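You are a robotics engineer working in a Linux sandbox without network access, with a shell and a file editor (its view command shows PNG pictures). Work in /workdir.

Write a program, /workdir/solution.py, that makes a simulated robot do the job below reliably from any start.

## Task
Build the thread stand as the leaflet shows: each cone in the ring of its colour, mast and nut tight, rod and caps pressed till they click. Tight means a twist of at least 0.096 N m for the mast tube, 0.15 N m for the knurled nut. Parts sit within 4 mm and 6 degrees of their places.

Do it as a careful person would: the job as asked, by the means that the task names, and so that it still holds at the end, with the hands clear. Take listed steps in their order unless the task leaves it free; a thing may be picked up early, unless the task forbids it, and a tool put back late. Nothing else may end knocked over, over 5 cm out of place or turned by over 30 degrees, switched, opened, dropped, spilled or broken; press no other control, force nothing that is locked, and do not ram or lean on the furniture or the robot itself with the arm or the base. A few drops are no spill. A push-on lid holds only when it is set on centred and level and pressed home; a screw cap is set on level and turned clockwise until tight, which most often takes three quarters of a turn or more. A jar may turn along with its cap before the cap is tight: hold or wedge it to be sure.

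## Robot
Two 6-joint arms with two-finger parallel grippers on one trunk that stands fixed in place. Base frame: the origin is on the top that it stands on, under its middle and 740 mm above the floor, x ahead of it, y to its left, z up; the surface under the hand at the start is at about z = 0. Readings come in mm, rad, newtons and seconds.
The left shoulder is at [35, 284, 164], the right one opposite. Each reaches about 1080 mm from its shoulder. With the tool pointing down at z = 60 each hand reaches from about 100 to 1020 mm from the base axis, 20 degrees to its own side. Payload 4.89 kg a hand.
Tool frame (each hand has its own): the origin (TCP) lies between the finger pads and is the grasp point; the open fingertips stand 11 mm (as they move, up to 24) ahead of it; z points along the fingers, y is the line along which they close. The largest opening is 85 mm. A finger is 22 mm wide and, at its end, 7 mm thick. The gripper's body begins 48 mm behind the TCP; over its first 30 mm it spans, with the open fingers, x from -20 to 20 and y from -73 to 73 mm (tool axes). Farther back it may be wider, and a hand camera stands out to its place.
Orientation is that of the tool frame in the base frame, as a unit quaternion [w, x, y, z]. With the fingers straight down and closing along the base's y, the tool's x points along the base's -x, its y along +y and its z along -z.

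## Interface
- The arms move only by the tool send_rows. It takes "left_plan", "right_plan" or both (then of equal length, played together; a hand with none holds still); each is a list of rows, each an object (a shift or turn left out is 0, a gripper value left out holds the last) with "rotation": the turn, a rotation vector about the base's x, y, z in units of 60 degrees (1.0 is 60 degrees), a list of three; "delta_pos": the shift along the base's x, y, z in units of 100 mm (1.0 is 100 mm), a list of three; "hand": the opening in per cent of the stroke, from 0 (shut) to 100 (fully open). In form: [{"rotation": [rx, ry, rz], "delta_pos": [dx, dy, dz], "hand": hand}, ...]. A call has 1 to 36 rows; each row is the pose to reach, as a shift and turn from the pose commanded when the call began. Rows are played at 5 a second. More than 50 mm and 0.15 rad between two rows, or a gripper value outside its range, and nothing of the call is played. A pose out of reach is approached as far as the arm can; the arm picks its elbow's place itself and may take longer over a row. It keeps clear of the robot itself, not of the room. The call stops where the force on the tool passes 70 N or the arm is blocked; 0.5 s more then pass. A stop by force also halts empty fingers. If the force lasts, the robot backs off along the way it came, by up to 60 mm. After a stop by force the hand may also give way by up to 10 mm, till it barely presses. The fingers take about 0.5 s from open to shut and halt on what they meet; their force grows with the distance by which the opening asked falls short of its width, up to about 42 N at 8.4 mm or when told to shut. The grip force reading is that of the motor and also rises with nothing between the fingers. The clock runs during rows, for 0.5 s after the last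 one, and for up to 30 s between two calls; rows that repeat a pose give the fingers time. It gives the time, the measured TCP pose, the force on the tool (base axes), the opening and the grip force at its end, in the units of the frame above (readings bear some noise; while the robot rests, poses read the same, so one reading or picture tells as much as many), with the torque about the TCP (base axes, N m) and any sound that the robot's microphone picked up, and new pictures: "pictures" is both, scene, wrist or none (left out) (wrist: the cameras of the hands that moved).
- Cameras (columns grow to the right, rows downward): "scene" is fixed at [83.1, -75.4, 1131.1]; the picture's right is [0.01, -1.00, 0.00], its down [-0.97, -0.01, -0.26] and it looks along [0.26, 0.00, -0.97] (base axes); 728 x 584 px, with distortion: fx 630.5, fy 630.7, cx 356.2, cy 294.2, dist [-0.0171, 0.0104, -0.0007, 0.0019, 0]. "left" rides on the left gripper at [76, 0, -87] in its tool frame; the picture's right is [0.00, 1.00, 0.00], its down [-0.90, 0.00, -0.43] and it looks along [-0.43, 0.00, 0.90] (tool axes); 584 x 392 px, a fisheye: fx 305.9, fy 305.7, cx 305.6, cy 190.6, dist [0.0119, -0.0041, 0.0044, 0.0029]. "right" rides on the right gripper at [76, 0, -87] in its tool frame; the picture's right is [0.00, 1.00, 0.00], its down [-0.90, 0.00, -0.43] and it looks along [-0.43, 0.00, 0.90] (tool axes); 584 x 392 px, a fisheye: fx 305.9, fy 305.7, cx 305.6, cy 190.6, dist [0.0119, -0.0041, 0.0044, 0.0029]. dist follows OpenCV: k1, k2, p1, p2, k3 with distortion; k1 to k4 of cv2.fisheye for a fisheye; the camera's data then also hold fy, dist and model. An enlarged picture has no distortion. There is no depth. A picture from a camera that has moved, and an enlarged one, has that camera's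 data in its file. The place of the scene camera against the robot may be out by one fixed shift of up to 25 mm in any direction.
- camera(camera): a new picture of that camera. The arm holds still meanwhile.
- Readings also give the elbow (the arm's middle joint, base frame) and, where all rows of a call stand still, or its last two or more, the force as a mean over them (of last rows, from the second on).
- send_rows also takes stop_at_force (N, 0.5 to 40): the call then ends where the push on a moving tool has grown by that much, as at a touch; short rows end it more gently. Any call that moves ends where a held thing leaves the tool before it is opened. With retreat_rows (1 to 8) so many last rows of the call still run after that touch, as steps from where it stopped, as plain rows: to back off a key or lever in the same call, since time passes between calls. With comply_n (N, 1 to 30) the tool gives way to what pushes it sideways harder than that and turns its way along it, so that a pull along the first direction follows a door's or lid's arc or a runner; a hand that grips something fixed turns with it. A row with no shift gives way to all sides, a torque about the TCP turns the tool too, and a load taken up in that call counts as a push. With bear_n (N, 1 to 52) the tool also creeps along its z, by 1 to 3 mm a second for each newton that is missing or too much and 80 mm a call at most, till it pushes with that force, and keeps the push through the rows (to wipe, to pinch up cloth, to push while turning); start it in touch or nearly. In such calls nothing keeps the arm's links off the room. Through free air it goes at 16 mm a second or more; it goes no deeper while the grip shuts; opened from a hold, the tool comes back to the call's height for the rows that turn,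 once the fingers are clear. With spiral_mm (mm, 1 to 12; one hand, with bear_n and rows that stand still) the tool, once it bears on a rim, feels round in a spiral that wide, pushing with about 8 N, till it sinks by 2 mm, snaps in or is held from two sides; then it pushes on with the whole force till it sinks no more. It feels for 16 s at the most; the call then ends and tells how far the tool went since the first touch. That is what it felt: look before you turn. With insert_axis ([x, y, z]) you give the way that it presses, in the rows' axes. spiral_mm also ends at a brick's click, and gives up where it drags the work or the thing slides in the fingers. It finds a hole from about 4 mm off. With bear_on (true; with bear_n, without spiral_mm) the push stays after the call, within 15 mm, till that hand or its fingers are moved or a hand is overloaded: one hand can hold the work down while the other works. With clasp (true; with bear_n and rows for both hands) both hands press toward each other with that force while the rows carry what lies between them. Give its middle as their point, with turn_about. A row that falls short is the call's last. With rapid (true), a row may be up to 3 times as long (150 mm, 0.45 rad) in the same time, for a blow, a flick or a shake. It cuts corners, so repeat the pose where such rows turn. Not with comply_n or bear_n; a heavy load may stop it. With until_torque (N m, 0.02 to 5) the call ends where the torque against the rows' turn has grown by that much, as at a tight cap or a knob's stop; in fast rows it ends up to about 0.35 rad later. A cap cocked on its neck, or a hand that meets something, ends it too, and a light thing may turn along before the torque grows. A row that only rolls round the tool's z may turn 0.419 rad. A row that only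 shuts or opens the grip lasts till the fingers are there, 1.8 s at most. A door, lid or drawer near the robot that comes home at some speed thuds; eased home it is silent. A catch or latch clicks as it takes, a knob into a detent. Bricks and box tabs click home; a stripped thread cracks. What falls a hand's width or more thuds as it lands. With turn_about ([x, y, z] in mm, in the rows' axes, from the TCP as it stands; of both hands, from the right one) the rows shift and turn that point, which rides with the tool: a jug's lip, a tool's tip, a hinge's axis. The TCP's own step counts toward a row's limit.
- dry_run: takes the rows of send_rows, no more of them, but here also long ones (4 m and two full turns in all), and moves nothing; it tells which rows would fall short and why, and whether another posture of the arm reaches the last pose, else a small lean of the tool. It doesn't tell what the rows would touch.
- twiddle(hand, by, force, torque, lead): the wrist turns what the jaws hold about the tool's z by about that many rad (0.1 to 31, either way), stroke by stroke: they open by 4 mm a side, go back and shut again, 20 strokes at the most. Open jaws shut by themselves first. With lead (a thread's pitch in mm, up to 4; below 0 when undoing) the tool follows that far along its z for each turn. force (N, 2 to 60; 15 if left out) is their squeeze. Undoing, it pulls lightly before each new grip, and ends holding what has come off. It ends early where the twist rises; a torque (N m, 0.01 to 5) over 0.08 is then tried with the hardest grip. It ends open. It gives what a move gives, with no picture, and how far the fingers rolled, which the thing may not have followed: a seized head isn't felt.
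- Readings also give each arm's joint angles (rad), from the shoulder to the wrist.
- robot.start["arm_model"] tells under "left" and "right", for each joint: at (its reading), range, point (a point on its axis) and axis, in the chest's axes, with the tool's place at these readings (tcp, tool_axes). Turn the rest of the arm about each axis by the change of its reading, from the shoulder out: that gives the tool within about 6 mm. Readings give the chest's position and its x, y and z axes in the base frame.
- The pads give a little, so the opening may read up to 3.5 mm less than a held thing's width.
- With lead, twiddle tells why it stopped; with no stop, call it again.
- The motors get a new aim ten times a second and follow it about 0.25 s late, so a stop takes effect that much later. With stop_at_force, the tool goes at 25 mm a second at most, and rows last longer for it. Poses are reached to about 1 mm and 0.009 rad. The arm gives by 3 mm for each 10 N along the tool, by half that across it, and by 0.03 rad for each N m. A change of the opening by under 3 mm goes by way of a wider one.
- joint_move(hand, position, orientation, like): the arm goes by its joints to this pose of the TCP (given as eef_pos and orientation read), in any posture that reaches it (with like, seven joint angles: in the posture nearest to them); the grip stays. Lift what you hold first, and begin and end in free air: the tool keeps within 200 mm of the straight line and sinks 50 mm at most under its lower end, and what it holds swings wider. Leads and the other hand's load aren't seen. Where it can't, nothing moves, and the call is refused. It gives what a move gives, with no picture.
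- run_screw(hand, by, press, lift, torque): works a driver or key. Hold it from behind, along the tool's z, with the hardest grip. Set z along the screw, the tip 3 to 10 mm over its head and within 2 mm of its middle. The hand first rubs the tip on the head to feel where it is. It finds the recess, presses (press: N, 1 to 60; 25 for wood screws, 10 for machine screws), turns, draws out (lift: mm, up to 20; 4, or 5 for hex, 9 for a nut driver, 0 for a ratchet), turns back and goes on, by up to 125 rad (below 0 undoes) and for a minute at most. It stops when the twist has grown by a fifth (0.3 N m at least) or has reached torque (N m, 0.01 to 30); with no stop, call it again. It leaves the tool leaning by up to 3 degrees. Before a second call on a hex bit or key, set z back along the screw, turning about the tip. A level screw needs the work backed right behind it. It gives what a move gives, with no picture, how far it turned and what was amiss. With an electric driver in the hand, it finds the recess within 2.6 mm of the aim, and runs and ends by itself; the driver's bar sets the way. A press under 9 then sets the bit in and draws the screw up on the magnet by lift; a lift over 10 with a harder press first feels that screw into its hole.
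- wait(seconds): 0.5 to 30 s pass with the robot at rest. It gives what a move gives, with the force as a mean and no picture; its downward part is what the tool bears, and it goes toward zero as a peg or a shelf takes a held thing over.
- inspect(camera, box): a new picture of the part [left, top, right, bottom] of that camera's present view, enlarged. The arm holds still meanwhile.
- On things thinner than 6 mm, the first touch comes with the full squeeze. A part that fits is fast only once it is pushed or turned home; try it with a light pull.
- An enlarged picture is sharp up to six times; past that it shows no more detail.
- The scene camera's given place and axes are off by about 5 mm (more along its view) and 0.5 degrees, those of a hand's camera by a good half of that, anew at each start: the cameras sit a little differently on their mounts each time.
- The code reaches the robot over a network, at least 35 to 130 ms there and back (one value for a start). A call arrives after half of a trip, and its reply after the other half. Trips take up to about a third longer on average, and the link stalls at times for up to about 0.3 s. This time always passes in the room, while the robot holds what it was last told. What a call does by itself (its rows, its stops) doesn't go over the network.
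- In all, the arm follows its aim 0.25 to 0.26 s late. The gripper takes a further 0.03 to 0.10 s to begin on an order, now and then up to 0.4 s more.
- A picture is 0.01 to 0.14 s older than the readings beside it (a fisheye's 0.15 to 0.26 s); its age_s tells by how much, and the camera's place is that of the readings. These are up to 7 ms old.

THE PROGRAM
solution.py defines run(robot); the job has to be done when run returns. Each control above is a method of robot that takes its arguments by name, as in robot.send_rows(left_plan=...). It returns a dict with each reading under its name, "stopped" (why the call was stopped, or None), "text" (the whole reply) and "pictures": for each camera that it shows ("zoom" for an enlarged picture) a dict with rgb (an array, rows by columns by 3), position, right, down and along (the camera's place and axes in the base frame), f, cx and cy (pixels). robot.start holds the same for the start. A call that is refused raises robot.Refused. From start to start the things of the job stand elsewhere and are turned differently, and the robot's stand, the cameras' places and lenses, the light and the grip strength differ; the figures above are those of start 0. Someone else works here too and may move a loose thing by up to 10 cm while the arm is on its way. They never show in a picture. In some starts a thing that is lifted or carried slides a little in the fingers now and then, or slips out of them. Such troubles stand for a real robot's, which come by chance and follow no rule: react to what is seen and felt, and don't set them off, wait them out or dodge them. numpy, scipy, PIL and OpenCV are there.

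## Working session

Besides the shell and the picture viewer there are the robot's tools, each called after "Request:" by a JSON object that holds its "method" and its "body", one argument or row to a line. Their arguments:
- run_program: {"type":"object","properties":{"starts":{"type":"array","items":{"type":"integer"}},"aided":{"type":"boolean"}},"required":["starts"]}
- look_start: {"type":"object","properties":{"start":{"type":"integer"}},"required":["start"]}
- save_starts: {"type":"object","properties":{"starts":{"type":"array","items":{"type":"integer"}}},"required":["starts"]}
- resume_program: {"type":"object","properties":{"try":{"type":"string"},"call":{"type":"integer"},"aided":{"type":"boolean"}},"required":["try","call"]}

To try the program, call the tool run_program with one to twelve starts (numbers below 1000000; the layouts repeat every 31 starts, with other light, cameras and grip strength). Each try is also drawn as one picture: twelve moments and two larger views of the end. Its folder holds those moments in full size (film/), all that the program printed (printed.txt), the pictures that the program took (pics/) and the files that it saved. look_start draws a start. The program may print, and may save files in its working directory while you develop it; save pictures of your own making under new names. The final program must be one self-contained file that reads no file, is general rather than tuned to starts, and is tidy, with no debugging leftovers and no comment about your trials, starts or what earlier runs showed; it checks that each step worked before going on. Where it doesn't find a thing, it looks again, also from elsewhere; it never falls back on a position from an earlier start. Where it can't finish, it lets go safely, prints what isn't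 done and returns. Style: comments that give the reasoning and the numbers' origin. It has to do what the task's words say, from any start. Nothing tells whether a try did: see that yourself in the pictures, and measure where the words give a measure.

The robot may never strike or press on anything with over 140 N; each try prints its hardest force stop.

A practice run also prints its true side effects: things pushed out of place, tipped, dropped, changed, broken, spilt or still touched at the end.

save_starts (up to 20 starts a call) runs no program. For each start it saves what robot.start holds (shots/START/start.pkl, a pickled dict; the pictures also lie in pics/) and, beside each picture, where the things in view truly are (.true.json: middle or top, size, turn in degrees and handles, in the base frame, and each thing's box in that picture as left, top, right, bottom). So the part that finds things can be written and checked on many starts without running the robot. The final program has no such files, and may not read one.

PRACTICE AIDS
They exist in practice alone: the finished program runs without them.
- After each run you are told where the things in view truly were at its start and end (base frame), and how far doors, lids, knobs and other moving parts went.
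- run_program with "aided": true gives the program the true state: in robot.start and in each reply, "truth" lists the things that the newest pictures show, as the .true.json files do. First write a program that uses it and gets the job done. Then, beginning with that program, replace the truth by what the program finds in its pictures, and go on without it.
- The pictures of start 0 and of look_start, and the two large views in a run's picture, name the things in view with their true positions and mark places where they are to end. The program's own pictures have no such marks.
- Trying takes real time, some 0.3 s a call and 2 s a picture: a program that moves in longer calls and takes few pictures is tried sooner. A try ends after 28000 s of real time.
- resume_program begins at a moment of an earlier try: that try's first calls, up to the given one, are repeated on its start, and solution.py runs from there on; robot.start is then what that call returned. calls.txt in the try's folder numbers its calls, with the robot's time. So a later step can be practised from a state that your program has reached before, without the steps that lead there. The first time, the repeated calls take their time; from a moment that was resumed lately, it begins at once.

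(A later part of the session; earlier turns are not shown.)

```bash
cd /workdir && cat dev/p/p7a_scout* dev/p/p7b_handler*
```

```text
# ---------------------------------------------------------- keeping track of things

class Scout(Cell):
    """Finds bench, base and loose parts, and finds them again when they have moved."""

    def __init__(self, robot):
        super().__init__(robot)
        self.lost_at = None  # where a part was last seen or felt that is now missing

    def get_bearings(self):
        """Find bench, base and cones, and calibrate the cameras.

        While nothing is known, each hand only rises, draws in and rolls; its arm does not swing.
        """
        views = []
        for rolls in ((-1.5, 1.5), (2.9, 0.0)):
            for hand in self.hands:
                heading, lift, elbow, _, _, roll = hand.joints
                reach = min(UPPER_ARM * np.sin(lift) + FOREARM * np.sin(lift + elbow), 320)
                lift = np.arcsin((reach - FOREARM * np.sin(1.2)) / UPPER_ARM)
                poses = arm_links(hand.side, np.array([[heading, lift, 1.2 - lift, 1.2, np.pi / 2, turn]
                                                       for turn in (roll, *rolls)]))[0]
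                for via, pose in zip(poses, poses[1:]):
                    hand.play(as_rows(joint_path(hand.side, [hand.aim, via, pose]), ROW_SHIFT))
                    views.append((hand, hand.picture()))
            self.bench = find_bench([view for _, view in views])
            if self.bench:
                break
        else:
            raise Trouble('the trays are not to be seen')
        for _, view in views:
            self.take_in(view, CONES.values())
        self.use(self.right)
        self.use(self.left)
        for hand, view in views:
            view.correct(hand.correction)
        self.bench = find_bench([view for _, view in views]) or self.bench

    def use(self, hand):
        """Get the other arm out of the way; before its first use, calibrate this hand's camera."""
        self.park(hand.other)
        if hand.calibrated:
            return
        # The mount is out by some mm and tenths of a degree. Views of the base from
        # four sides agree only under the true mount.
        self.find_stand(hand)
        rings = carry(self.stand.pose, RINGS).reshape(-1, 3)
        views = [self.look_at(hand, rings, 35, distance, slant, hand.side * bearing) for distance, slant, bearing in
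                 ((370, 0.55, 0.4), (300, 0.1, -0.4), (370, 0.55, -1.3), (370, 0.4, -2.4))]
        solids = [solid for part in self.parts for solid in part.solids]
        pose, borne_out = fit_base(views, self.stand.pose, solids, 14, calibrate=hand)
        if borne_out < 0.75:
            hand.correction = np.zeros(6)
            raise Trouble(f'the {hand.name} pictures of the base disagree')
        hand.calibrated, self.stand.pose, self.stand.colours = True, pose, ring_colours(views[1], pose)

    def screens(self, hand):
        """What may hide the base from a hand's camera."""
        return self.obstacles() + (Part(hand.held, hand.pose @ hand.hold).solids if hand.held else [])

    def find_stand(self, hand):
        """Look for the base round where it was, or between the trays: from above, then from the sides."""
        around = self.stand.pose if self.stand else frame(self.bench.middle - [40, 0, 0])
        for slant, bearing, reach in ((0.0, None, 130), (0.35, -1.5 * hand.side, 200), (0.35, 0.0, 260)):
            view = self.look_at(hand, around[:3, 3] + 110 * circle(16) + UP * 20, reach, 500, slant, bearing)
            seeds = around @ frame(axes=about(2, np.arange(-np.pi / 4, np.pi / 4, 0.04)))
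            for pose in sweep(BASE, view, seeds, reach)[:5]:
                stand, self.stand = self.stand, self.stand or Stand(pose)
                self.stand.pose = pose
                if self.measure_stand(hand, view):
                    self.match_colours(view)
                    return
                self.stand.pose, self.stand = around, stand
        raise Trouble('the base is not to be seen')

    def match_colours(self, view):
        """The base's outline repeats every quarter turn; the colours tell which spindle is which."""
        if self.stand.colours:
            seen = np.array(ring_colours(view, self.stand.pose))
            quarters = max(range(4), key=lambda k: (np.roll(seen, -k) == self.stand.colours).sum())
            self.stand.pose = self.stand.pose @ frame(axes=about(2, quarters * np.pi / 2))

    def measure_stand(self, hand, view):
        """Correct the base's pose by a picture; False if it is not within some mm of where it was."""
        pose, borne_out = fit_base([view], self.stand.pose, self.screens(hand), 6)
        if borne_out > 0.7:
            self.stand.pose = pose
        return borne_out > 0.7

    def still_loose(self, kind):
        return ORDER.count(kind) - [entry[0] for entry in self.stand.on_pins].count(kind)

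    def missing(self, kind):
        return sum(part.kind is kind and part.merit > 0.65 for part in self.parts) < self.still_loose(kind)

    def take_in(self, view, kinds=None, fallen=()):
        """Bring the list of loose parts up to date with a picture; returns those that it shows."""
        kinds = kinds or [kind for kind in dict.fromkeys(ORDER) if self.still_loose(kind)]
        uprights = self.stand.uprights() if self.stand else []
        fixed = self.bench.furniture() + uprights
        shown = [part for kind in kinds for part in find_kind(kind, view, self.bench, fixed, kind in fallen)
                 if all(solid.distance(part.middle) > 3 for solid in uprights)]
        shown = distinct(shown)

        def outdated(part):
            in_sight = support(part.kind, view, part.pose, self.obstacles(without=part))[1]
            return part.kind in kinds and in_sight > 0.85 and view.scale(part.middle) > 1

        self.parts = distinct(shown + [part for part in self.parts if not outdated(part)])
        return shown

    def search(self, kinds, fallen=()):
        """Picture the table piece by piece until no part of these kinds is missing.

        A piece that stays hidden gets three tries, the second with the far hand.
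        """
        cells = level_grid(self.bench.middle[:2], (400, 720), 40, 10).reshape(-1, 3)
        covered = self.bench.furniture() + pedestal(1) + pedestal(-1)
        cells = cells[self.bench.holds(cells, 15) & (gap(cells[:, None], np.zeros(1), covered) > 10)]
        near = norm(cells[:, None] - cells) < 185
        centre, spread = (self.bench.middle, 700) if self.lost_at is None else (self.lost_at, 120)
        likely, tries = np.exp(-norm((cells - centre)[:, :2]) / spread), np.zeros(len(cells))
        hand = max(self.hands, key=lambda hand: norm(hand.aim[:3, 3] - self.park_pose(hand)[:3, 3]))
        self.lost_at = None
        while any(map(self.missing, kinds)) and (tries < 3).any():
            sides = np.where(cells[:, 1] > self.bench.middle[1] / 2, 1, -1) * np.where(tries == 1, -1, 1)
            weights = likely * (tries < 3) * 0.1 ** tries * np.where(sides == hand.side, 1, 0.25)
            patch = near[np.argmax(near @ weights)] & (tries < 3)
            hand = self.left if (weights * sides)[patch].sum() > 0 else self.right
            tries[patch] += 1
            try:
                self.use(hand)
                view = self.look_at(hand, cells[patch], 70, 520, 0.1 + 0.15 * (tries[patch].min() - 1))
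            except Trouble:
                continue
            self.take_in(view, fallen=fallen)
            tries[view.sees(cells[:, None] + 22 * circle(4)).all(1) & ~hidden_by(self.obstacles(), view.eye, cells)] = 3

    def choose(self, kind):
        """The loose part of a kind to take next: the one nearest to the base."""
        if self.lost_at is not None or not any(part.kind is kind for part in self.parts):
            self.search([kind], fallen=[kind])
        parts = [part for part in self.parts if part.kind is kind]
        if not parts:
            raise Trouble(f'no {kind.name} is to be seen')
        costs = [norm(part.middle - self.stand.pose[:3, 3]) / 30 - 30 * part.merit for part in parts]
        return parts[np.argmin(costs + self.variety(len(parts)))]

    def look_again(self, hand, part):
        """A close look at a part and its neighbours: the part as it lies now, and the picture."""
        view = self.look_at(hand, part.points, max(100 - part.kind.sprawl, 50), 250 + part.kind.height / 2)
        self.parts.remove(part)
        found = [other for other in self.take_in(view, fallen=[part.kind]) if other.kind is part.kind]
        if not found:
            self.lost_at = part.middle
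            raise Trouble(f'the {part.kind.name} is no longer where it was')
        part = min(found, key=lambda other: norm(other.middle - part.middle))
        return self.replace(part), view

    def replace(self, part):
        """Enter a part in the list in place of whatever was thought to lie there."""
        self.parts = [other for other in self.parts if len(distinct([part, other])) == 2] + [part]
        return part

    def pin_down(self, part, views):
        """A part's height and tilt from two pictures taken from different sides."""
        starts = [part.pose]
        if part.pose[2, 2] > 0.85:
            upright = turned_about(part.pose, part.middle, swing(part.pose[:3, 2], UP))
            starts = [upright, part.pose, *turned_about(upright, part.middle, rotation(0.3 * circle(6)))]
        found = best_fit(part.kind, views, starts, (3, 3, 3, 0.05, 0.05, 0.1), self.obstacles(without=part))
        if found.merit < 0.55:
            raise Trouble(f'the {part.kind.name} has moved between two pictures')
        return self.replace(found)

    def measure_hold(self, hand):
        """Find the held part's pose in the fingers; it may have slid, or pivoted between them."""
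        kind = hand.held
        for margin, slides, pivots in ((10, [0], [0]), (40, (0, -5, 5, -10, 10), (0, -0.12, 0.12, -0.3, 0.3, -0.6, 0.6))):
            view = hand.picture(with_margin(carry(hand.pose @ hand.hold, kind.sparse), margin))
            tool, pinch = hand.pose_in(view), UP * (fingertip(hand.opening) - 6)
            moves = sorted(itertools.product(slides, slides, pivots), key=lambda move: norm(np.multiply(move, (1, 1, 40))))
            starts = [tool @ shifted(turned_about(hand.hold, pinch, about(1, pivot)), (x, 0, z)) for x, z, pivot in moves]
            found = best_fit(kind, [view], starts, (1.5, 1.5, 1.5, 0.04, 0.04, 0.1), good=0.85)
            if found.merit > 0.8:
                break
        if found.merit < 0.6:
            raise Trouble(f'the {kind.name} is not to be made out in the fingers')
        hand.hold = np.linalg.inv(tool) @ found.pose


# ------------------------------------------------------ picking up and setting down

# The part's width between the fingers, and how low on the part they reach. The
# first grip leaves the part free to go on its pin; a second one, round the
# foot, serves to turn a part that has fallen on its head.
Grip = namedtuple('Grip', 'width lowest')
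GRIPS = {MAST: [Grip(18.3, 125)], PAD: [Grip(55.3, 1.8)], HOLDER: [Grip(39, 15), Grip(41, -6)],
         **{cone: [Grip(46.5, 60)] for cone in CONES.values()}, CAP: [Grip(17.5, 5), Grip(35.5, -9)],
         ROD: [Grip(5.7, 99)], GUIDE: [Grip(26, 3)], NUT: [Grip(26.2, 2.5)]}
LET_GO = 12.0  # how far the fingers open to let go

Grasp = namedtuple('Grasp', 'cost hand pose approach width opening direct')
Seating = namedtuple('Seating', 'cost place hover')
Resting = namedtuple('Resting', 'cost pose')


def tool_on(grip, yaws, lean=0.0, depth=11.0):
    """Tool poses in the part's frame, leaning off its axis (camera upward if positive).

    The axis crosses the fingers, 11 mm to either side, at `depth` behind their tips.
    """
    axes = about(2, yaws) @ about(1, lean) @ FINGERS_DOWN
    height = grip.lowest + depth * abs(np.cos(lean)) + 11 * abs(np.sin(lean))
    return frame(UP * height - axes[..., 2] * (fingertip(grip.width) - depth), axes)


def release_height(kind, tools):
    """The spindle's tip must not reach the palm, so pads and holders slide down the last bit by themselves."""
    return np.maximum(tools[..., 2, 3], SPINDLE_TOP - PALM + 5 if kind in (PAD, HOLDER) else -np.inf)


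class Handler(Scout):
    """Plans grasps from which a part can be put in place, and carries them out."""

    def least_room(self, hand, stages, opening, solids):
        """For each of several ways, given as poses stage by stage, the room at its narrowest stage."""
        least = np.full(len(stages[0]), np.inf)
        for poses in stages:
            open_ = least > 0
            if open_.any():
                least[open_] = np.minimum(least[open_], self.room(hand, poses[open_], opening, solids))
        return least

    def strain(self, hand, poses):
        """Cost of poses with the arm stretched, swung towards the other, far rolled, or near a barred posture."""
        joints = joints_for(hand.side, poses)[0]
        return (np.maximum([0.9 - joints[:, 2], joints[:, 0] - 0.9, np.abs(joints[:, 5]) - 1.2], 0).T @ [40, 40, 8]
                + sum(100 * (np.abs(joints - barred) < 5 * [0.2] + [0.8]).all(1) for barred in hand.barred))

    def plan_seating(self, hand, kind, hold, width, places, solids):
        """The best place and turn of the hand for putting a part, held so, on its pin; or None."""
        count = 4 if kind is GUIDE else 24
        spun = frame(axes=about(2, np.arange(count) * 2 * np.pi / count)) @ np.linalg.inv(hold)
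        home = np.concatenate([self.stand.at(place, SEATS[kind].home) @ spun for place in places])
        above = shifted(home, UP * (self.stand.top() + 20 - SEATS[kind].home))
        home[:, 2, 3] = release_height(kind, home)
        # Hovering 45 mm aside, the camera sees the pin past the part.
        hover = shifted(above, -45 * unit((home[:, :3, 0] + home[:, :3, 2]) * [1, 1, 0]))
        room = self.least_room(hand, [home, (2 * home + above) / 3, above, hover], width + LET_GO, solids)
        cost = 0.5 * self.effort(hand, hover) + self.strain(hand, home) + 2 * np.maximum(12 - room, 0)
        cost = np.where(room > 1.5, cost, np.inf)
        best = np.argmin(cost)
        return Seating(cost[best], places[best // count], hover[best]) if room[best] > 1.5 else None

    def free_spots(self, part):
        """Level places with room all round, near a part and easy to reach."""
        cells = level_grid(self.bench.middle[:2], (300, 510), 30, 0).reshape(-1, 3)
        cells[:, 2] = self.bench.level(cells)
        solids = self.obstacles(without=part) + [self.stand.plate()]
        room = gap(cells[:, None] + 8 * UP, np.array([part.kind.sprawl]), solids, 80.0)
        from_arms = norm(np.abs(cells[:, :2]) - SHOULDER[:2])
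        cost = norm(cells - part.middle) / 12 + np.abs(from_arms - 400) / 6 - room
        usable = self.bench.holds(cells, part.kind.sprawl + 30) & (room > 20) & (from_arms > 280)
        return cells[[i for i in np.argsort(cost) if usable[i] and self.bench.even(cells[i], part.kind.radius + 10)][:40:4]]

    def plan_resting(self, hand, kind, hold, width, spots, solids):
        """The best pose for setting a part, held so, down on one of the spots.

        It should stand, or lean so little that it rocks upright; failing that it is laid flat.
        """
        upright = np.linalg.inv(hold)
        lean = angle_between(upright[:3, 2], -UP)
        tilts = np.unique(np.maximum(lean - np.array([1.15, 0.9, 0.6]), 0))
        tilts = [] if kind in (MAST, ROD) else [tilt for tilt in tilts if tilt < 0.45 or kind.height < 50]
        for tilt in tilts + [min(lean, np.pi / 2)] * int(lean > 0.7):
            tool = frame(axes=rotation(tilt * unit(np.cross(upright[:3, 2], -UP)))) @ upright
            points = carry(tool @ hold, kind.points)
            bottom = min(points[:, 2].min(), lowest(tool[None], width)[0] - 1)
            if points[:, 2].min() - bottom > 13 or not len(spots):
                continue
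            spun = frame(axes=about(2, np.arange(16) * np.pi / 8)) @ shifted(tool, -np.r_[points.mean(0)[:2], bottom])
            poses = np.concatenate([shifted(spun, spot) for spot in spots])
            room = self.least_room(hand, [poses, shifted(poses, -60 * poses[:, :3, 2]), shifted(poses, 70 * UP),
                                          shifted(poses, 140 * UP)], width + LET_GO, solids)
            cost = (0.5 * self.effort(hand, poses) + self.strain(hand, poses) + 0.1 * np.arange(len(poses))
                    + np.where(room > 5, np.maximum(25 - room, 0), np.inf))
            if cost.min() < np.inf:
                return Resting(60 * tilt, poses[np.argmin(cost)])
        return None

    def plan_grasp(self, part, hands, places):
        """The best grasp of a loose part, or None. It is direct if it serves for one of the places."""
        kind, best = part.kind, None
        count = 4 if kind is GUIDE else 16 if kind is HOLDER else 24
        yaws = np.arange(count) * 2 * np.pi / count
        on_one_rib = 8 * (kind is HOLDER) * (np.arange(count) % 2 == 0)
        spots, surfaces = self.free_spots(part), self.surfaces()
        solids = {hand: self.obstacles(without=part) + self.parked(hand.other) for hand in hands}
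        leans = (np.arange(-3, 4) if kind is GUIDE else np.r_[-6, -3:10]) * np.pi / 12
        options = sorted((35 * abs(lean) + 20 * number + (11 - depth) + 2.5 * (9 - play), number, lean, depth, play)
                         for number in range(len(GRIPS[kind])) for lean in leans for play in (9, 4)
                         for depth in ((11, 5) if lean else (11,)) if number or lean < 1.6)
        sequels = {}
        for (fixed_cost, number, lean, depth, play), hand in itertools.product(options, hands):
            if best and fixed_cost > best.cost:
                break
            grip = GRIPS[kind][number]
            opening = grip.width + 2 * play + 2
            poses = part.pose @ tool_on(grip, yaws, lean, depth)
            steep = poses[:, 2, 2] < -0.55
            if not steep.any():
                continue
            poses = poses[steep]
            # The approach begins above all loose parts; the part leaves straight upward.
            back = np.maximum((OVER_ALL + 12 - lowest(poses, opening)) / -poses[:, 2, 2], 60)[:, None] * -poses[:, :3, 2]
            stages = [poses] + [shifted(poses, shift) for shift in (0.15 * back, 0.35 * back, 0.6 * back, back, 45 * UP)]
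            room = self.least_room(hand, stages, opening, solids[hand])
            ground = np.minimum(self.room(hand, poses, grip.width, surfaces),
                                self.room(hand, poses, min(opening + 5, WIDEST), surfaces))
            cost = (fixed_cost + on_one_rib[steep] + 0.4 * self.effort(hand, stages[4]) + self.strain(hand, poses)
                    + 2 * np.maximum(12 - room, 0) + 8 * np.maximum(0.5 - ground, 0) + 30 * np.abs(poses[:, 2, 1]))
            cost = np.where((room > 2.5) & (ground > -1.5), cost, np.inf)
            i = np.argmin(cost)
            if cost[i] == np.inf or (best and cost[i] > best.cost):
                continue
            key = hand, number, lean
            if key not in sequels:
                hold = np.linalg.inv(poses[i]) @ part.pose
                # The nut is turned by the wrist, so it has to be held squarely.
                fit_for_pin = places and not number and lean > -0.6 and not (kind is NUT and lean)
                if fit_for_pin and self.plan_seating(hand, kind, hold, grip.width, places, solids[hand] + surfaces):
                    sequels[key] = 0.0, True
                else:
                    resting = self.plan_resting(hand, kind, hold, grip.width, spots, solids[hand])
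                    sequels[key] = 50 * bool(places) + resting.cost if resting else np.inf, False
            extra, direct = sequels[key]
            if cost[i] + extra < (best.cost if best else np.inf):
                best = Grasp(cost[i] + extra, hand, poses[i], stages[4][i], grip.width, opening, direct)
        return best

    def any_grasp(self, part, places):
        """The best grasp by either hand, if need be with the other arm waiting at an unusual berth."""
        near, far = sorted(self.hands, key=lambda hand: -hand.side * part.middle[1])
        far.berth = BERTHS[0]
        for near.berth in BERTHS:
            grasp = self.plan_grasp(part, [far] if near.berth != far.berth else self.hands, places)
            if grasp:
                return grasp
        near.berth = BERTHS[0]
        return None

    def close_on(self, hand, part, pose, width):
        """Go in gently from the approach pose and shut the fingers."""
        if hand.line(pose, step=5, stop_at_force=8):
            if norm(hand.pose[:3, 3] - pose[:3, 3]) > 3:
                raise Trouble(f'the fingers met something on their way to the {part.kind.name}')
            hand.shift(3 * UP)  # they touched the ground, and their tips advance as they shut
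        hand.set_opening(0)
        if abs(hand.opening - width) > min(5.0, width / 2):
            shut_at = hand.opening
            hand.set_opening(min(max(width, shut_at) + LET_GO, WIDEST))
            raise Trouble(f'the fingers shut at {shut_at:.0f} mm, not on the {part.kind.name}')
        # The fingers centre the part and bring its axis into their middle plane.
        hold = np.linalg.inv(hand.pose) @ part.pose
        hand.hold = frame(hold[:3, 3] * [1, 0, 1], swing(hold[:3, 2], unit(hold[:3, 2] * [1, 0, 1])) @ hold[:3, :3])
        hand.held, hand.width = part.kind, hand.opening

    def take(self, hand, part, places):
        """Look at a part twice, grip it and lift it; returns whether the grip serves for one of the places."""
        self.use(hand)
        part, view = self.look_again(hand, part)
        for second_look in (True, False):
            grasp = self.plan_grasp(part, [hand], places)
            if grasp is None:
                raise Trouble(f'the {hand.name} hand cannot get at the {part.kind.name}')
            self.travel(hand, grasp.approach, grasp.opening)
            if second_look:
                part = self.pin_down(part, [view, hand.picture(with_margin(part.points, 15))])
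        self.close_on(hand, part, grasp.pose, grasp.width)
        self.parts.remove(part)
        if hand.shift(45 * UP, step=15):
            raise Trouble(f'the {part.kind.name} does not come up')
        return grasp.direct

    def let_go(self, hand):
        """Open the fingers and draw them back along their own length."""
        hand.held = None
        hand.set_opening(min(hand.width + LET_GO, WIDEST))
        hand.shift(-50 * hand.aim[:3, 2], step=25)

    def set_down(self, hand):
        kind = hand.held
        self.measure_hold(hand)
        spots = self.free_spots(Part(kind, hand.pose @ hand.hold))
        resting = self.plan_resting(hand, kind, hand.hold, hand.width, spots, self.obstacles() + self.parked(hand.other))
        if resting is None:
            raise Trouble(f'there is no room to set the {kind.name} down')
        self.travel(hand, shifted(resting.pose, (OVER_ALL + 10) * UP))
        if hand.line(shifted(resting.pose, -UP), step=5, stop_at_force=5) and hand.pose[2, 3] > resting.pose[2, 3] + 5:
            raise Trouble(f'the {kind.name} met something on its way down')
        part = Part(kind, hand.pose @ hand.hold, 0.7)
        self.let_go(hand)
        self.parts.append(part)

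    def set_aside(self, part):
        """Move a part to a free spot; False if no hand can get at it."""
        grasp = self.any_grasp(part, [])
        if grasp:
            self.take(grasp.hand, part, [])
            self.set_down(grasp.hand)
        return bool(grasp)

    def fetch(self, kind):
        """Return a hand that holds a part of the kind ready for its pin, setting it down in between if need be."""
        places = self.stand.free_places(kind)
        for _ in range(5):
            part = self.choose(kind)
            grasp = self.any_grasp(part, places)
            if grasp is None:
                neighbours = sorted(self.parts, key=lambda other: other.distance(part.points))[1:4]
                if not any(self.set_aside(other) for other in neighbours if other.distance(part.points) < 90):
                    self.parts.remove(part)  # to be found afresh, in case it was seen wrongly
                    raise Trouble(f'no hand can get at the {kind.name}')
            elif self.take(grasp.hand, part, places):
                return grasp.hand
            else:
                self.set_down(grasp.hand)
        raise Trouble(f'the {kind.name} does not come to lie so that it can be fitted')
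```

```bash
cd /workdir && cat dev/p/p8_builder* dev/p/p9_dev*; cat dev/sn.py
```

```text
# ------------------------------------------------------------------- the assembly

# Pitch, the most turns it can take, and the twist to ask for. The task wants 0.096
# and 0.15 N m; the mast gets more than the nut, whose twist it has to bear.
Thread = namedtuple('Thread', 'pitch turns twist')
THREADS = {MAST: Thread(1.25, 6, 0.22), NUT: Thread(1.0, 10, 0.19)}


class Builder(Handler):
    """Puts the parts on the stand, one after the other."""

    def __init__(self, robot):
        super().__init__(robot)
        self.under_way = None  # (hand, kind, place) of a part that may be on its pin but is not yet checked
        self.fast = False  # whether that part has clicked or come tight
        self.done = 0

    def line_up(self, hand):
        """Measure part and pin from close by. Returns the place, and the tool pose that sets the foot on the pin."""
        kind = hand.held
        for _ in range(4):
            seating = self.plan_seating(hand, kind, hand.hold, hand.width, self.stand.free_places(kind),
                                        self.surfaces() + self.obstacles() + self.parked(hand.other))
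            if seating is None:
                raise Trouble(f'the {kind.name} cannot be fitted as it is held')
            self.travel(hand, seating.hover)
            self.measure_hold(hand)
            top = self.stand.at(seating.place, SEATS[kind].pin)[:3, 3]
            view = hand.picture(with_margin(np.vstack([*carry(self.stand.pose, RINGS), top]), 12))
            if not self.measure_stand(hand, view):
                self.find_stand(hand)
                continue
            held = (hand.aim @ hand.hold)[:3, :3]
            turn = swing(held[:, 2], UP)
            if kind is GUIDE:
                askew = turn_of(self.stand.pose[:3, :3] @ (turn @ held).T)[2]
                turn = about(2, wrap(askew, GUIDE.period)) @ turn
            if norm(turn_of(turn)) < 0.1:
                top, tool = self.measure_pin(hand, seating.place), frame(axes=turn) @ hand.aim
                return seating.place, shifted(tool, top - (tool @ hand.hold)[:3, 3])
        raise Trouble(f'the {kind.name} and its pin do not come into line')

    def measure_pin(self, hand, place):
        """The top of the pin for the held part, from an enlarged picture of that end if it shows."""
        kind = hand.held
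        top = self.stand.at(place, SEATS[kind].pin)
        if kind is MAST or kind in CONES.values():  # the stud is level with the rings; a cone's mouth is wide
            return top[:3, 3]
        shape = {ROD: MAST, GUIDE: ROD, NUT: ROD}.get(kind, SPINDLE_TIP)
        prior = top if shape is SPINDLE_TIP else self.stand.at(place, SEATS[shape].home)
        view = hand.picture(with_margin(top[None, :3, 3] - 8 * UP, 22))
        screens = self.screens(hand)
        pose = fit(shape, [view], prior, (2.5, 1.5, 1, 0.6), prior, (1, 1, 0.4, 0.005, 0.005, 0.01), solids=screens)
        return (pose @ np.linalg.inv(prior) @ top if support(shape, view, pose, screens)[0] > 0.6 else top)[:3, 3]

    def touch(self, hand, tool):
        """Come down lightly from just above a pose; returns the shift from that pose at the touch."""
        seat = SEATS[hand.held]
        hand.line(shifted(tool, 6 * UP), step=20)
        hand.rest()
        hand.line(shifted(tool, -min(seat.pin - seat.touch + 4, 12) * UP), step=3, stop_at_force=4)
        return hand.pose[:3, 3] - tool[:3, 3]

    def peck(self, hand, tool, tries):
        """Feel for the pin with light touches; a sideways rub would push or tip the loose base.

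        The hole catches within about 1.1 mm. Each miss makes the places round it less likely.
        """
        seat = SEATS[hand.held]
        offsets = level_grid((0, 0), (4, 4), 0.25, 0).reshape(-1, 3)
        belief = (1 + (norm(offsets) / 1.5) ** 2) ** -2

        def catches(misses):
            return np.exp(-(norm(misses[..., :2]) / 1.1) ** 4)

        if hand.held in THREADS:  # these sink only a few mm, so a touch beside the hole first tells the exact height
            tool = shifted(tool, UP * np.clip(self.touch(hand, shifted(tool, 4.5 * tool[:3, 1]))[2], -3, 5))
            hand.shift(5 * UP)
        for _ in range(tries):
            offset = offsets[np.argmax(catches(offsets[:, None] - offsets) @ belief)]
            offset = offset + self.touch(hand, shifted(tool, offset))
            if -offset[2] > min(5, (seat.pin - seat.touch) / 2):
                return True
            belief *= 1 - 0.85 * catches(offsets - offset)
            hand.shift(5 * UP)
        return False

    def feed(self, hand):
        """Get the held part started on its pin."""
        kind = hand.held
        for tries in (4, 10, 16):
            place, tool = self.line_up(hand)
            above = shifted(tool, UP * (hand.aim[2, 3] - tool[2, 3]))
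            hand.line(above, step=25)
            self.under_way, self.fast, hand.sounds = (hand, kind, place), False, []
            self.stand.on_pins.append((kind, place))
            if self.peck(hand, tool, tries):
                return
            hand.line(above, step=25)
            self.forget()
        raise Trouble(f'the {kind.name} does not go on its pin')

    def forget(self):
        self.stand.on_pins.remove(self.under_way[1:])
        self.under_way = None

    def lower(self, hand):
        """Take the part down its pin until it meets its seat, or as far as the hand can go."""
        kind = hand.held
        goal = shifted(hand.aim, UP * (self.stand.pose[2, 3] + SEATS[kind].touch - (hand.aim @ hand.hold)[2, 3]))
        goal[2, 3] = release_height(kind, goal)
        for force in (5, 8, 12):
            touched = hand.line(goal if kind in (PAD, HOLDER) else shifted(goal, -6 * UP), step=4, stop_at_force=force)
            if hand.pose[2, 3] < goal[2, 3] + 3.5 or kind in THREADS:
                break
        else:
            raise Trouble(f'the {kind.name} sticks {hand.pose[2, 3] - goal[2, 3]:.0f} mm short of its seat')
        if kind in (PAD, HOLDER):
            touched = self.measure_stand(hand, hand.picture())
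        if not touched:
            raise Trouble(f'the {kind.name} went down beside its pin')

    def press(self, hand):
        """Push, at about 2 N for each mm, until the click or up to 30 N, and let go.

        The push is eased but never undone: the least pull would pop the part off again.
        """
        for push in (5, 4, 4, 4):
            hand.shift(-push * UP, step=2)
            if self.clicked(hand) or hand.force[2] > 24:
                break
        hand.shift(UP * max(hand.pose[2, 3] - 2 - hand.aim[2, 3], 0))
        self.let_go(hand)
        return self.clicked(hand)

    @staticmethod
    def clicked(hand):
        return [sound for sound in ['pop'] + hand.sounds if sound in ('snap', 'click', 'pop')][-1] != 'pop'

    def screw(self, hand):
        """Turn the held part until it is tight; False if it is not held squarely enough, or never comes tight."""
        kind, hold = hand.held, hand.hold
        if hold[2, 2] > -np.cos(0.06) or abs(carry(hold, UP * GRIPS[kind][0].lowest)[0, 0]) > 3.5:
            return False
        thread, hand.held = THREADS[kind], None
        for _ in range(thread.turns // 2):
            reply = hand.twiddle(by=4 * np.pi, force=25, torque=thread.twist, lead=thread.pitch)
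            if 'torque asked' in (reply['stopped'] or ''):
                return True
        return False

    def secure(self, hand):
        """Bring the held part, which is on its pin, home, and let go of it."""
        kind = hand.held
        self.lower(hand)
        if kind in (CAP, ROD):
            self.fast = self.press(hand)
        else:
            self.fast = kind not in THREADS or self.screw(hand)
            self.let_go(hand)

    def inspect_seat(self, hand, kind, place):
        """The part as it sits on its pin, from a picture; None if it is not there."""
        for _ in range(2):
            view = self.look_at(hand, self.stand.part(kind, place).points, 15, 240, 0.4, also=carry(self.stand.pose, RINGS))
            if self.measure_stand(hand, view):
                break
            self.find_stand(hand)
        seat = SEATS[kind]
        spins = sorted(np.arange(-5, 6) * 0.14, key=abs) if kind is GUIDE else [0.0]
        starts = [self.stand.at(place, height) @ frame(axes=about(2, spin))
                  for height in np.arange(seat.home, seat.pin, 6)[:12] for spin in spins]
        found = best_fit(kind, [view], starts, (0.5, 0.5, 3, 0.02, 0.02, 0.1), self.obstacles(), good=0.75)
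        return found if found.merit > 0.5 else None

    def grip_on_pin(self, hand, part):
        grip = GRIPS[part.kind][0]
        count = 4 if part.kind is GUIDE else 16
        upright = turned_about(part.pose, carry(part.pose, UP * grip.lowest)[0], swing(part.pose[:3, 2], UP))
        poses = upright @ tool_on(grip, np.arange(count) * 2 * np.pi / count)
        room = self.least_room(hand, [poses, shifted(poses, 60 * UP)], grip.width + 16, self.obstacles())
        pose = poses[np.argmin(self.effort(hand, poses) + self.strain(hand, poses) + 5 * np.maximum(8 - room, 0))]
        self.travel(hand, shifted(pose, 60 * UP), grip.width + 16)
        self.close_on(hand, part, pose, grip.width)

    def add(self, kind):
        """One attempt at a step, from wherever the last one left off."""
        if self.under_way is None:
            hand = next((hand for hand in self.hands if hand.held), None)
            if hand and (hand.held is not kind or (self.setbacks % 2 == 0 and kind not in (MAST, ROD))):
                self.set_down(hand)
            if not (hand and hand.held):
                self.make_room(kind)
                hand = self.fetch(kind)
            self.feed(hand)
            self.secure(hand)
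        hand, _, place = self.under_way
        for again in (True, False):
            part = self.inspect_seat(hand, kind, place)
            if part is None:
                self.lost_at = self.stand.at(place, 0)[:3, 3]
                self.forget()
                raise Trouble(f'the {kind.name} is not on its pin')
            # A pad or holder that hangs on its spindle is taken home by the cone.
            too_high = part.pose[2, 3] - self.stand.at(place, SEATS[kind].home)[2, 3]
            if kind in (PAD, HOLDER) or (too_high < 3 and (self.fast or kind is GUIDE or kind in CONES.values())):
                return
            if again:
                self.grip_on_pin(hand, part)
                self.secure(hand)
        raise Trouble(f'the {kind.name} is not home')

    def in_the_way(self, part):
        """Whether a loose part lies over the rings, or stands where an arm's heel has to pass."""
        on_base = (np.abs(carry(np.linalg.inv(self.stand.pose), part.points)[:, :2]) < 80).all(1).any()
        return on_base or any(self.heel_gaps(hand, np.arange(-1.1, 1.2, 0.05), part.solids).min() < 0 for hand in self.hands)

    def make_room(self, kind):
        """Set aside what is in the way; after some setbacks, try without."""
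        for _ in range(4 * (self.setbacks < 4)):
            if not any(self.set_aside(part) for part in list(self.parts) if part.kind is not kind and self.in_the_way(part)):
                break

    def recover(self):
        """After a setback, bring the hands up into free air."""
        for hand in self.hands:
            if hand.slipped_at is not None:
                self.lost_at, hand.slipped_at = hand.slipped_at, None
                hand.set_opening(min(hand.width + LET_GO, WIDEST))
            if self.under_way and hand.held:
                rise = self.stand.top() + 20 - hand.foot[2]
                if hand.shift(rise * UP, step=5, stop_at_force=7):  # it is fast on its pin
                    self.let_go(hand)
                else:
                    self.forget()
            rise = OVER_ALL + 10 - lowest(hand.aim[None], hand.opening, hand.load)[0]
            if rise > 0:
                hand.shift(rise * (UP if hand.held else hand.aim[:3, 2] / min(hand.aim[2, 2], -0.6)), step=20)

    def persist(self, step, *arguments):
        for self.setbacks in range(9):
            try:
                if self.setbacks:
                    self.recover()
                return step(*arguments)
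            except Trouble as trouble:
                print(f'setback: {trouble}')
        raise Trouble('nine attempts failed')

    def build(self):
        self.persist(self.get_bearings)
        self.search(set(ORDER))
        for kind in ORDER:
            self.persist(self.add, kind)
            self.under_way, self.done = None, self.done + 1
            print(f'{kind.name} is in place')

    def withdraw(self):
        """Put down what is still held and fold the arms away."""
        self.setbacks = 0
        for step in (lambda hand: self.recover(), lambda hand: hand.held and self.set_down(hand), self.park):
            for hand in self.hands:
                try:
                    step(hand)
                except Trouble as trouble:
                    print(f'on withdrawing: {trouble}')


def run(robot):
    builder = Builder(robot)
    try:
        builder.build()
        print('The thread stand is built.')
    except Trouble as trouble:
        print(f'Stopped: {trouble}. Not done: ' + ', '.join(kind.name for kind in ORDER[builder.done:]))
    if builder.stand:
        builder.withdraw()


# ======================= development hooks (not part of the final program) =======================
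import sys as _sys, pickle as _pickle, time as _time, traceback as _tb
_run = run
_MAX_SETBACKS, _MAX_WALL = 8, 3000
_G = {'n': 0, 't': 0.0, 'truth': None, 'b': None}


def _log(*a):
    print(f"[{_G['n']} {_G['t']:.0f}s]", *a)


def _r(x, d=1):
    return np.round(np.asarray(x, float), d).tolist()


class _Rec:
    def __init__(self, robot):
        self._robot, self.start, self.Refused = robot, robot.start, robot.Refused
        self._f = open('calls.pkl', 'wb')

    def __getattr__(self, name):
        def call(**k):
            _G['n'] += 1
            reply = getattr(self._robot, name)(**k)
            _G['t'] = reply.get('time', _G['t']) or _G['t']
            if name in ('camera', 'inspect'):
                _G['truth'] = reply.get('truth')
            if reply.get('heard'):
                _log('HEARD', reply['heard'], 'Fz', reply['left_ft_force'][2], reply['right_ft_force'][2])
            if reply.get('stopped') and 'stop_at_force' not in k:
                _log('STOPPED', name, reply['stopped'][:150])
            if name == 'twiddle':
                h = k['hand']
                _log('twiddle', {q: reply.get(q) for q in ('fingers rolled', 'strokes')}, 'z', reply[h + '_eef_pos'][2], 'M', reply[h + '_moment'])
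            _pickle.dump((_G['n'], name, k, {q: v for q, v in reply.items() if q not in ('pictures', 'truth')}), self._f)
            self._f.flush()
            return reply
        return call


def _wrap(owner, name, after):
    inner = owner[name] if isinstance(owner, dict) else getattr(owner, name)

    def outer(*a, **k):
        pre = _G['b'] and {h.name: h.hold for h in _G['b'].hands}, _G['b'] and _G['b'].stand and _G['b'].stand.pose
        t0 = _time.process_time()
        result = inner(*a, **k)
        _G['pre'] = pre
        try:
            text = after(result, *a, **k)
        except Exception:
            text = 'LOGERR ' + _tb.format_exc()[-200:]
        if text is not None:
            cpu = _time.process_time() - t0
            _log(name, text, f'(cpu {cpu:.0f})' if cpu > 4 else '')
        return result
    if isinstance(owner, dict):
        owner[name] = outer
    else:
        setattr(owner, name, outer)


def _tilt(pose):
    return round(float(np.degrees(np.arccos(np.clip(pose[2, 2], -1, 1)))))


def _p(part):
    return part and f'{part.kind.name}{_r(part.middle, 0)} t{_tilt(part.pose)} m{part.merit:.2f}'.replace('.0,', ',').replace('.0]', ']')


def _snap(view, hand, points=None):
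    b = _G['b']
    _pickle.dump(dict(n=_G['n'], hand=hand.name, by=[f.name for f in _tb.extract_stack() if f.name not in ('outer', '_snap')][-3:],
                      view={k: v for k, v in view.__dict__.items() if k != 'rgb'}, readings=dict(hand.readings, pictures=None),
                      hands={h.name: dict(aim=h.aim, correction=h.correction, calibrated=h.calibrated, held=h.held and h.held.name, hold=h.hold, width=h.width, mount=h.mount) for h in b.hands},
                      bench=b.bench and b.bench.__dict__, stand=b.stand and (b.stand.pose, b.stand.colours, [(k.name, p) for k, p in b.stand.on_pins]),
                      parts=[(p.kind.name, p.pose, p.merit) for p in b.parts], truth=_G['truth'], done=b.done), _G['f'])
    _G['f'].flush()


def run(robot):
    _sys.stdout = open('out.txt', 'w', buffering=1)
    _G['f'] = open('snaps.pkl', 'wb')
    _pickle.dump(robot.start, open('start.pkl', 'wb'))
    g = globals()
    _wrap(Builder, '__init__', lambda r, b, *a: _G.update(b=b))
    _wrap(Hand, 'picture', _snap)
    _wrap(g, 'fit_base', lambda r, v, p, *a, **k: f'{len(v)}v s{r[1]:.2f} d{_r(r[0][:3, 3] - p[:3, 3])}' + (f' at {_r(r[0][:3, 3])} corr {_r(k["calibrate"].correction * [1, 1, 1, 57, 57, 57])}' if k.get('calibrate') else ''))
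    _wrap(g, 'find_bench', lambda r, *a: str(r and _r(r.middle)))
    _wrap(g, 'best_fit', lambda r, *a, **k: _G.update(merit=r.merit))
    _wrap(Scout, 'take_in', lambda r, *a, **k: '; '.join(map(_p, r)))
    _wrap(Scout, 'search', lambda r, b, *a, **k: 'missing ' + str([q.name for q in dict.fromkeys(ORDER) if b.missing(q)]))
    _wrap(Scout, 'pin_down', lambda r, b, p, *a: f'{_p(r)} d{_r(r.middle - p.middle)}')
    _wrap(Scout, 'measure_hold', lambda r, b, h: f"m{_G['merit']:.2f} foot{_r(h.hold[:3, 3])} d{_r(h.hold[:3, 3] - _G['pre'][0][h.name][:3, 3])} axis{_r(57.3 * h.hold[:2, 2])}")
    _wrap(Handler, 'plan_grasp', lambda r, b, p, *a: str(r and f'{p.kind.name} {r.hand.name} c{r.cost:.0f} lean{180 - _tilt(r.pose)} open{r.opening:.0f} direct={r.direct}'))
    _wrap(Handler, 'close_on', lambda r, b, h, p, pose, *a: f'{p.kind.name} w{h.width:.1f} off{_r(h.pose[:3, 3] - pose[:3, 3])} F{_r(h.force)}')
    _wrap(Handler, 'set_down', lambda r, b, h: _p(b.parts[-1]))
    _wrap(Builder, 'measure_pin', lambda r, b, h, place: f'place {place} d{_r(r - b.stand.at(place, SEATS[h.held].pin)[:3, 3])}')
    _wrap(Hand, 'line', lambda r, h, goal, **k: f"F{k['stop_at_force']} {'touch' if r else 'free'} short{_r(h.pose[:3, 3] - goal[:3, 3])} F{_r(h.force)}" + (f' foot z{h.foot[2]:.1f} w{h.opening:.1f}' if h.held else '') if 'stop_at_force' in k else None)
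    _wrap(Builder, 'peck', lambda r, b, h, tool, *a: f'{h.held.name} {r} foot-top{_r(h.pose[:3, 3] - tool[:3, 3])}')
    _wrap(Builder, 'press', lambda r, b, h: str(r))
    _wrap(Hand, 'may_play', lambda r, *a: None if r else 'REFUSED')
    _wrap(Builder, 'screw', lambda r, *a: str(r))
    _wrap(Builder, 'inspect_seat', lambda r, b, h, kind, place: f"{_p(r)} m{_G['merit']:.2f}" + (f' d{_r(r.pose[:3, 3] - b.stand.at(place, SEATS[kind].home)[:3, 3])} yaw{57.3 * turn_of(r.pose[:3, :3] @ b.stand.pose[:3, :3].T)[2]:.1f}' if r else ''))
    t0 = _time.time()
    _recover = Builder.recover

    def recover(b):
        _G['sb'] = _G.get('sb', 0) + 1
        if _G['sb'] > _MAX_SETBACKS or _time.time() - t0 > _MAX_WALL:
            raise RuntimeError('dev limit')
        _recover(b)
    Builder.recover = recover
    try:
        _run(_Rec(robot))
    except Exception:
        _log('CRASH', _tb.format_exc())
    _log(f'END wall {_time.time() - t0:.0f} cpu {_time.process_time():.0f}')
# snapshots of whole-program runs: snaps(S,run) -> list of dicts with .view ; state(S,run,snap) -> Builder at that moment
import sys; sys.path.insert(0,'/workdir/dev')
from ds import *
def many(f):
    f=open(f,'rb'); o=[]
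    while True:
        try: o.append(pickle.load(f))
        except Exception: return o
def rdir(run): return run if run.startswith('/') else '/workdir/runs/'+run.replace('_','_start')
def snaps(run):
    o=many(rdir(run)+'/snaps.pkl')
    fs=sorted((f for f in glob.glob(rdir(run)+'/pics/*.png') if '/000_' not in f),key=lambda f:int(f.split('/')[-1].split('_')[0]))
    for s,f in zip(o,fs): s['file']=f; s['run']=run; s['who']=[b for b in s['by'] if b not in('look_at','<listcomp>')][-1]
    return o
def kinds(S): return {k.name:k for k in S.ORDER}
def view(S,s):
    v=S.View.__new__(S.View); v.__dict__.update(s['view']); v.file=s['file']
    v.rgb=cv2.imread(v.file)[...,::-1].copy(); return v
def state(S,s):
    class R:
        start=pickle.load(open(rdir(s['run'])+'/start.pkl','rb'))
        class Refused(Exception): pass
    b=S.Builder(R); K=kinds(S); b.left.readings.update(s['readings'])
    for h in b.hands: h.__dict__.update(s['hands'][h.name]); h.held=h.held and K[h.held]
    if s['bench']: b.bench=S.Bench(s['bench']['middle'][:2]); b.bench.__dict__.update(s['bench'])
    if s['stand']: b.stand=S.Stand(s['stand'][0]); b.stand.colours=s['stand'][1]; b.stand.on_pins=[(K[k],p) for k,p in s['stand'][2]]
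    b.parts=[S.Part(K[k],p,m) for k,p,m in s['parts']]; b.done=s['done']
    return b,getattr(b,s['hand'])
def at(S,run,n):
    s=[s for s in snaps(run) if s['n']==n][0]; return (s,view(S,s),*state(S,s))
def draw(v,things,crop=None,k=1):
    im=cv2.resize(v.rgb,None,fx=k,fy=k,interpolation=cv2.INTER_CUBIC)
    for shape,pose in things:
        for p in (v.project(shape.edges(v,pose).points)+.5)*k-.5: cv2.circle(im,tuple(int(round(x*8)) for x in p),7,(255,0,255),-1,cv2.LINE_AA,3)
    if crop is not None:
        px=v.project(crop)*k; lo=np.maximum(px.min(0),0).astype(int); hi=px.max(0).astype(int); im=im[lo[1]:hi[1],lo[0]:hi[0]]
    return im
def P(p): return f'{p.kind.name}{p.middle.round().astype(int).tolist()} t{np.degrees(np.arccos(min(1,p.pose[2,2]))):.0f} m{p.merit:.2f}'
```

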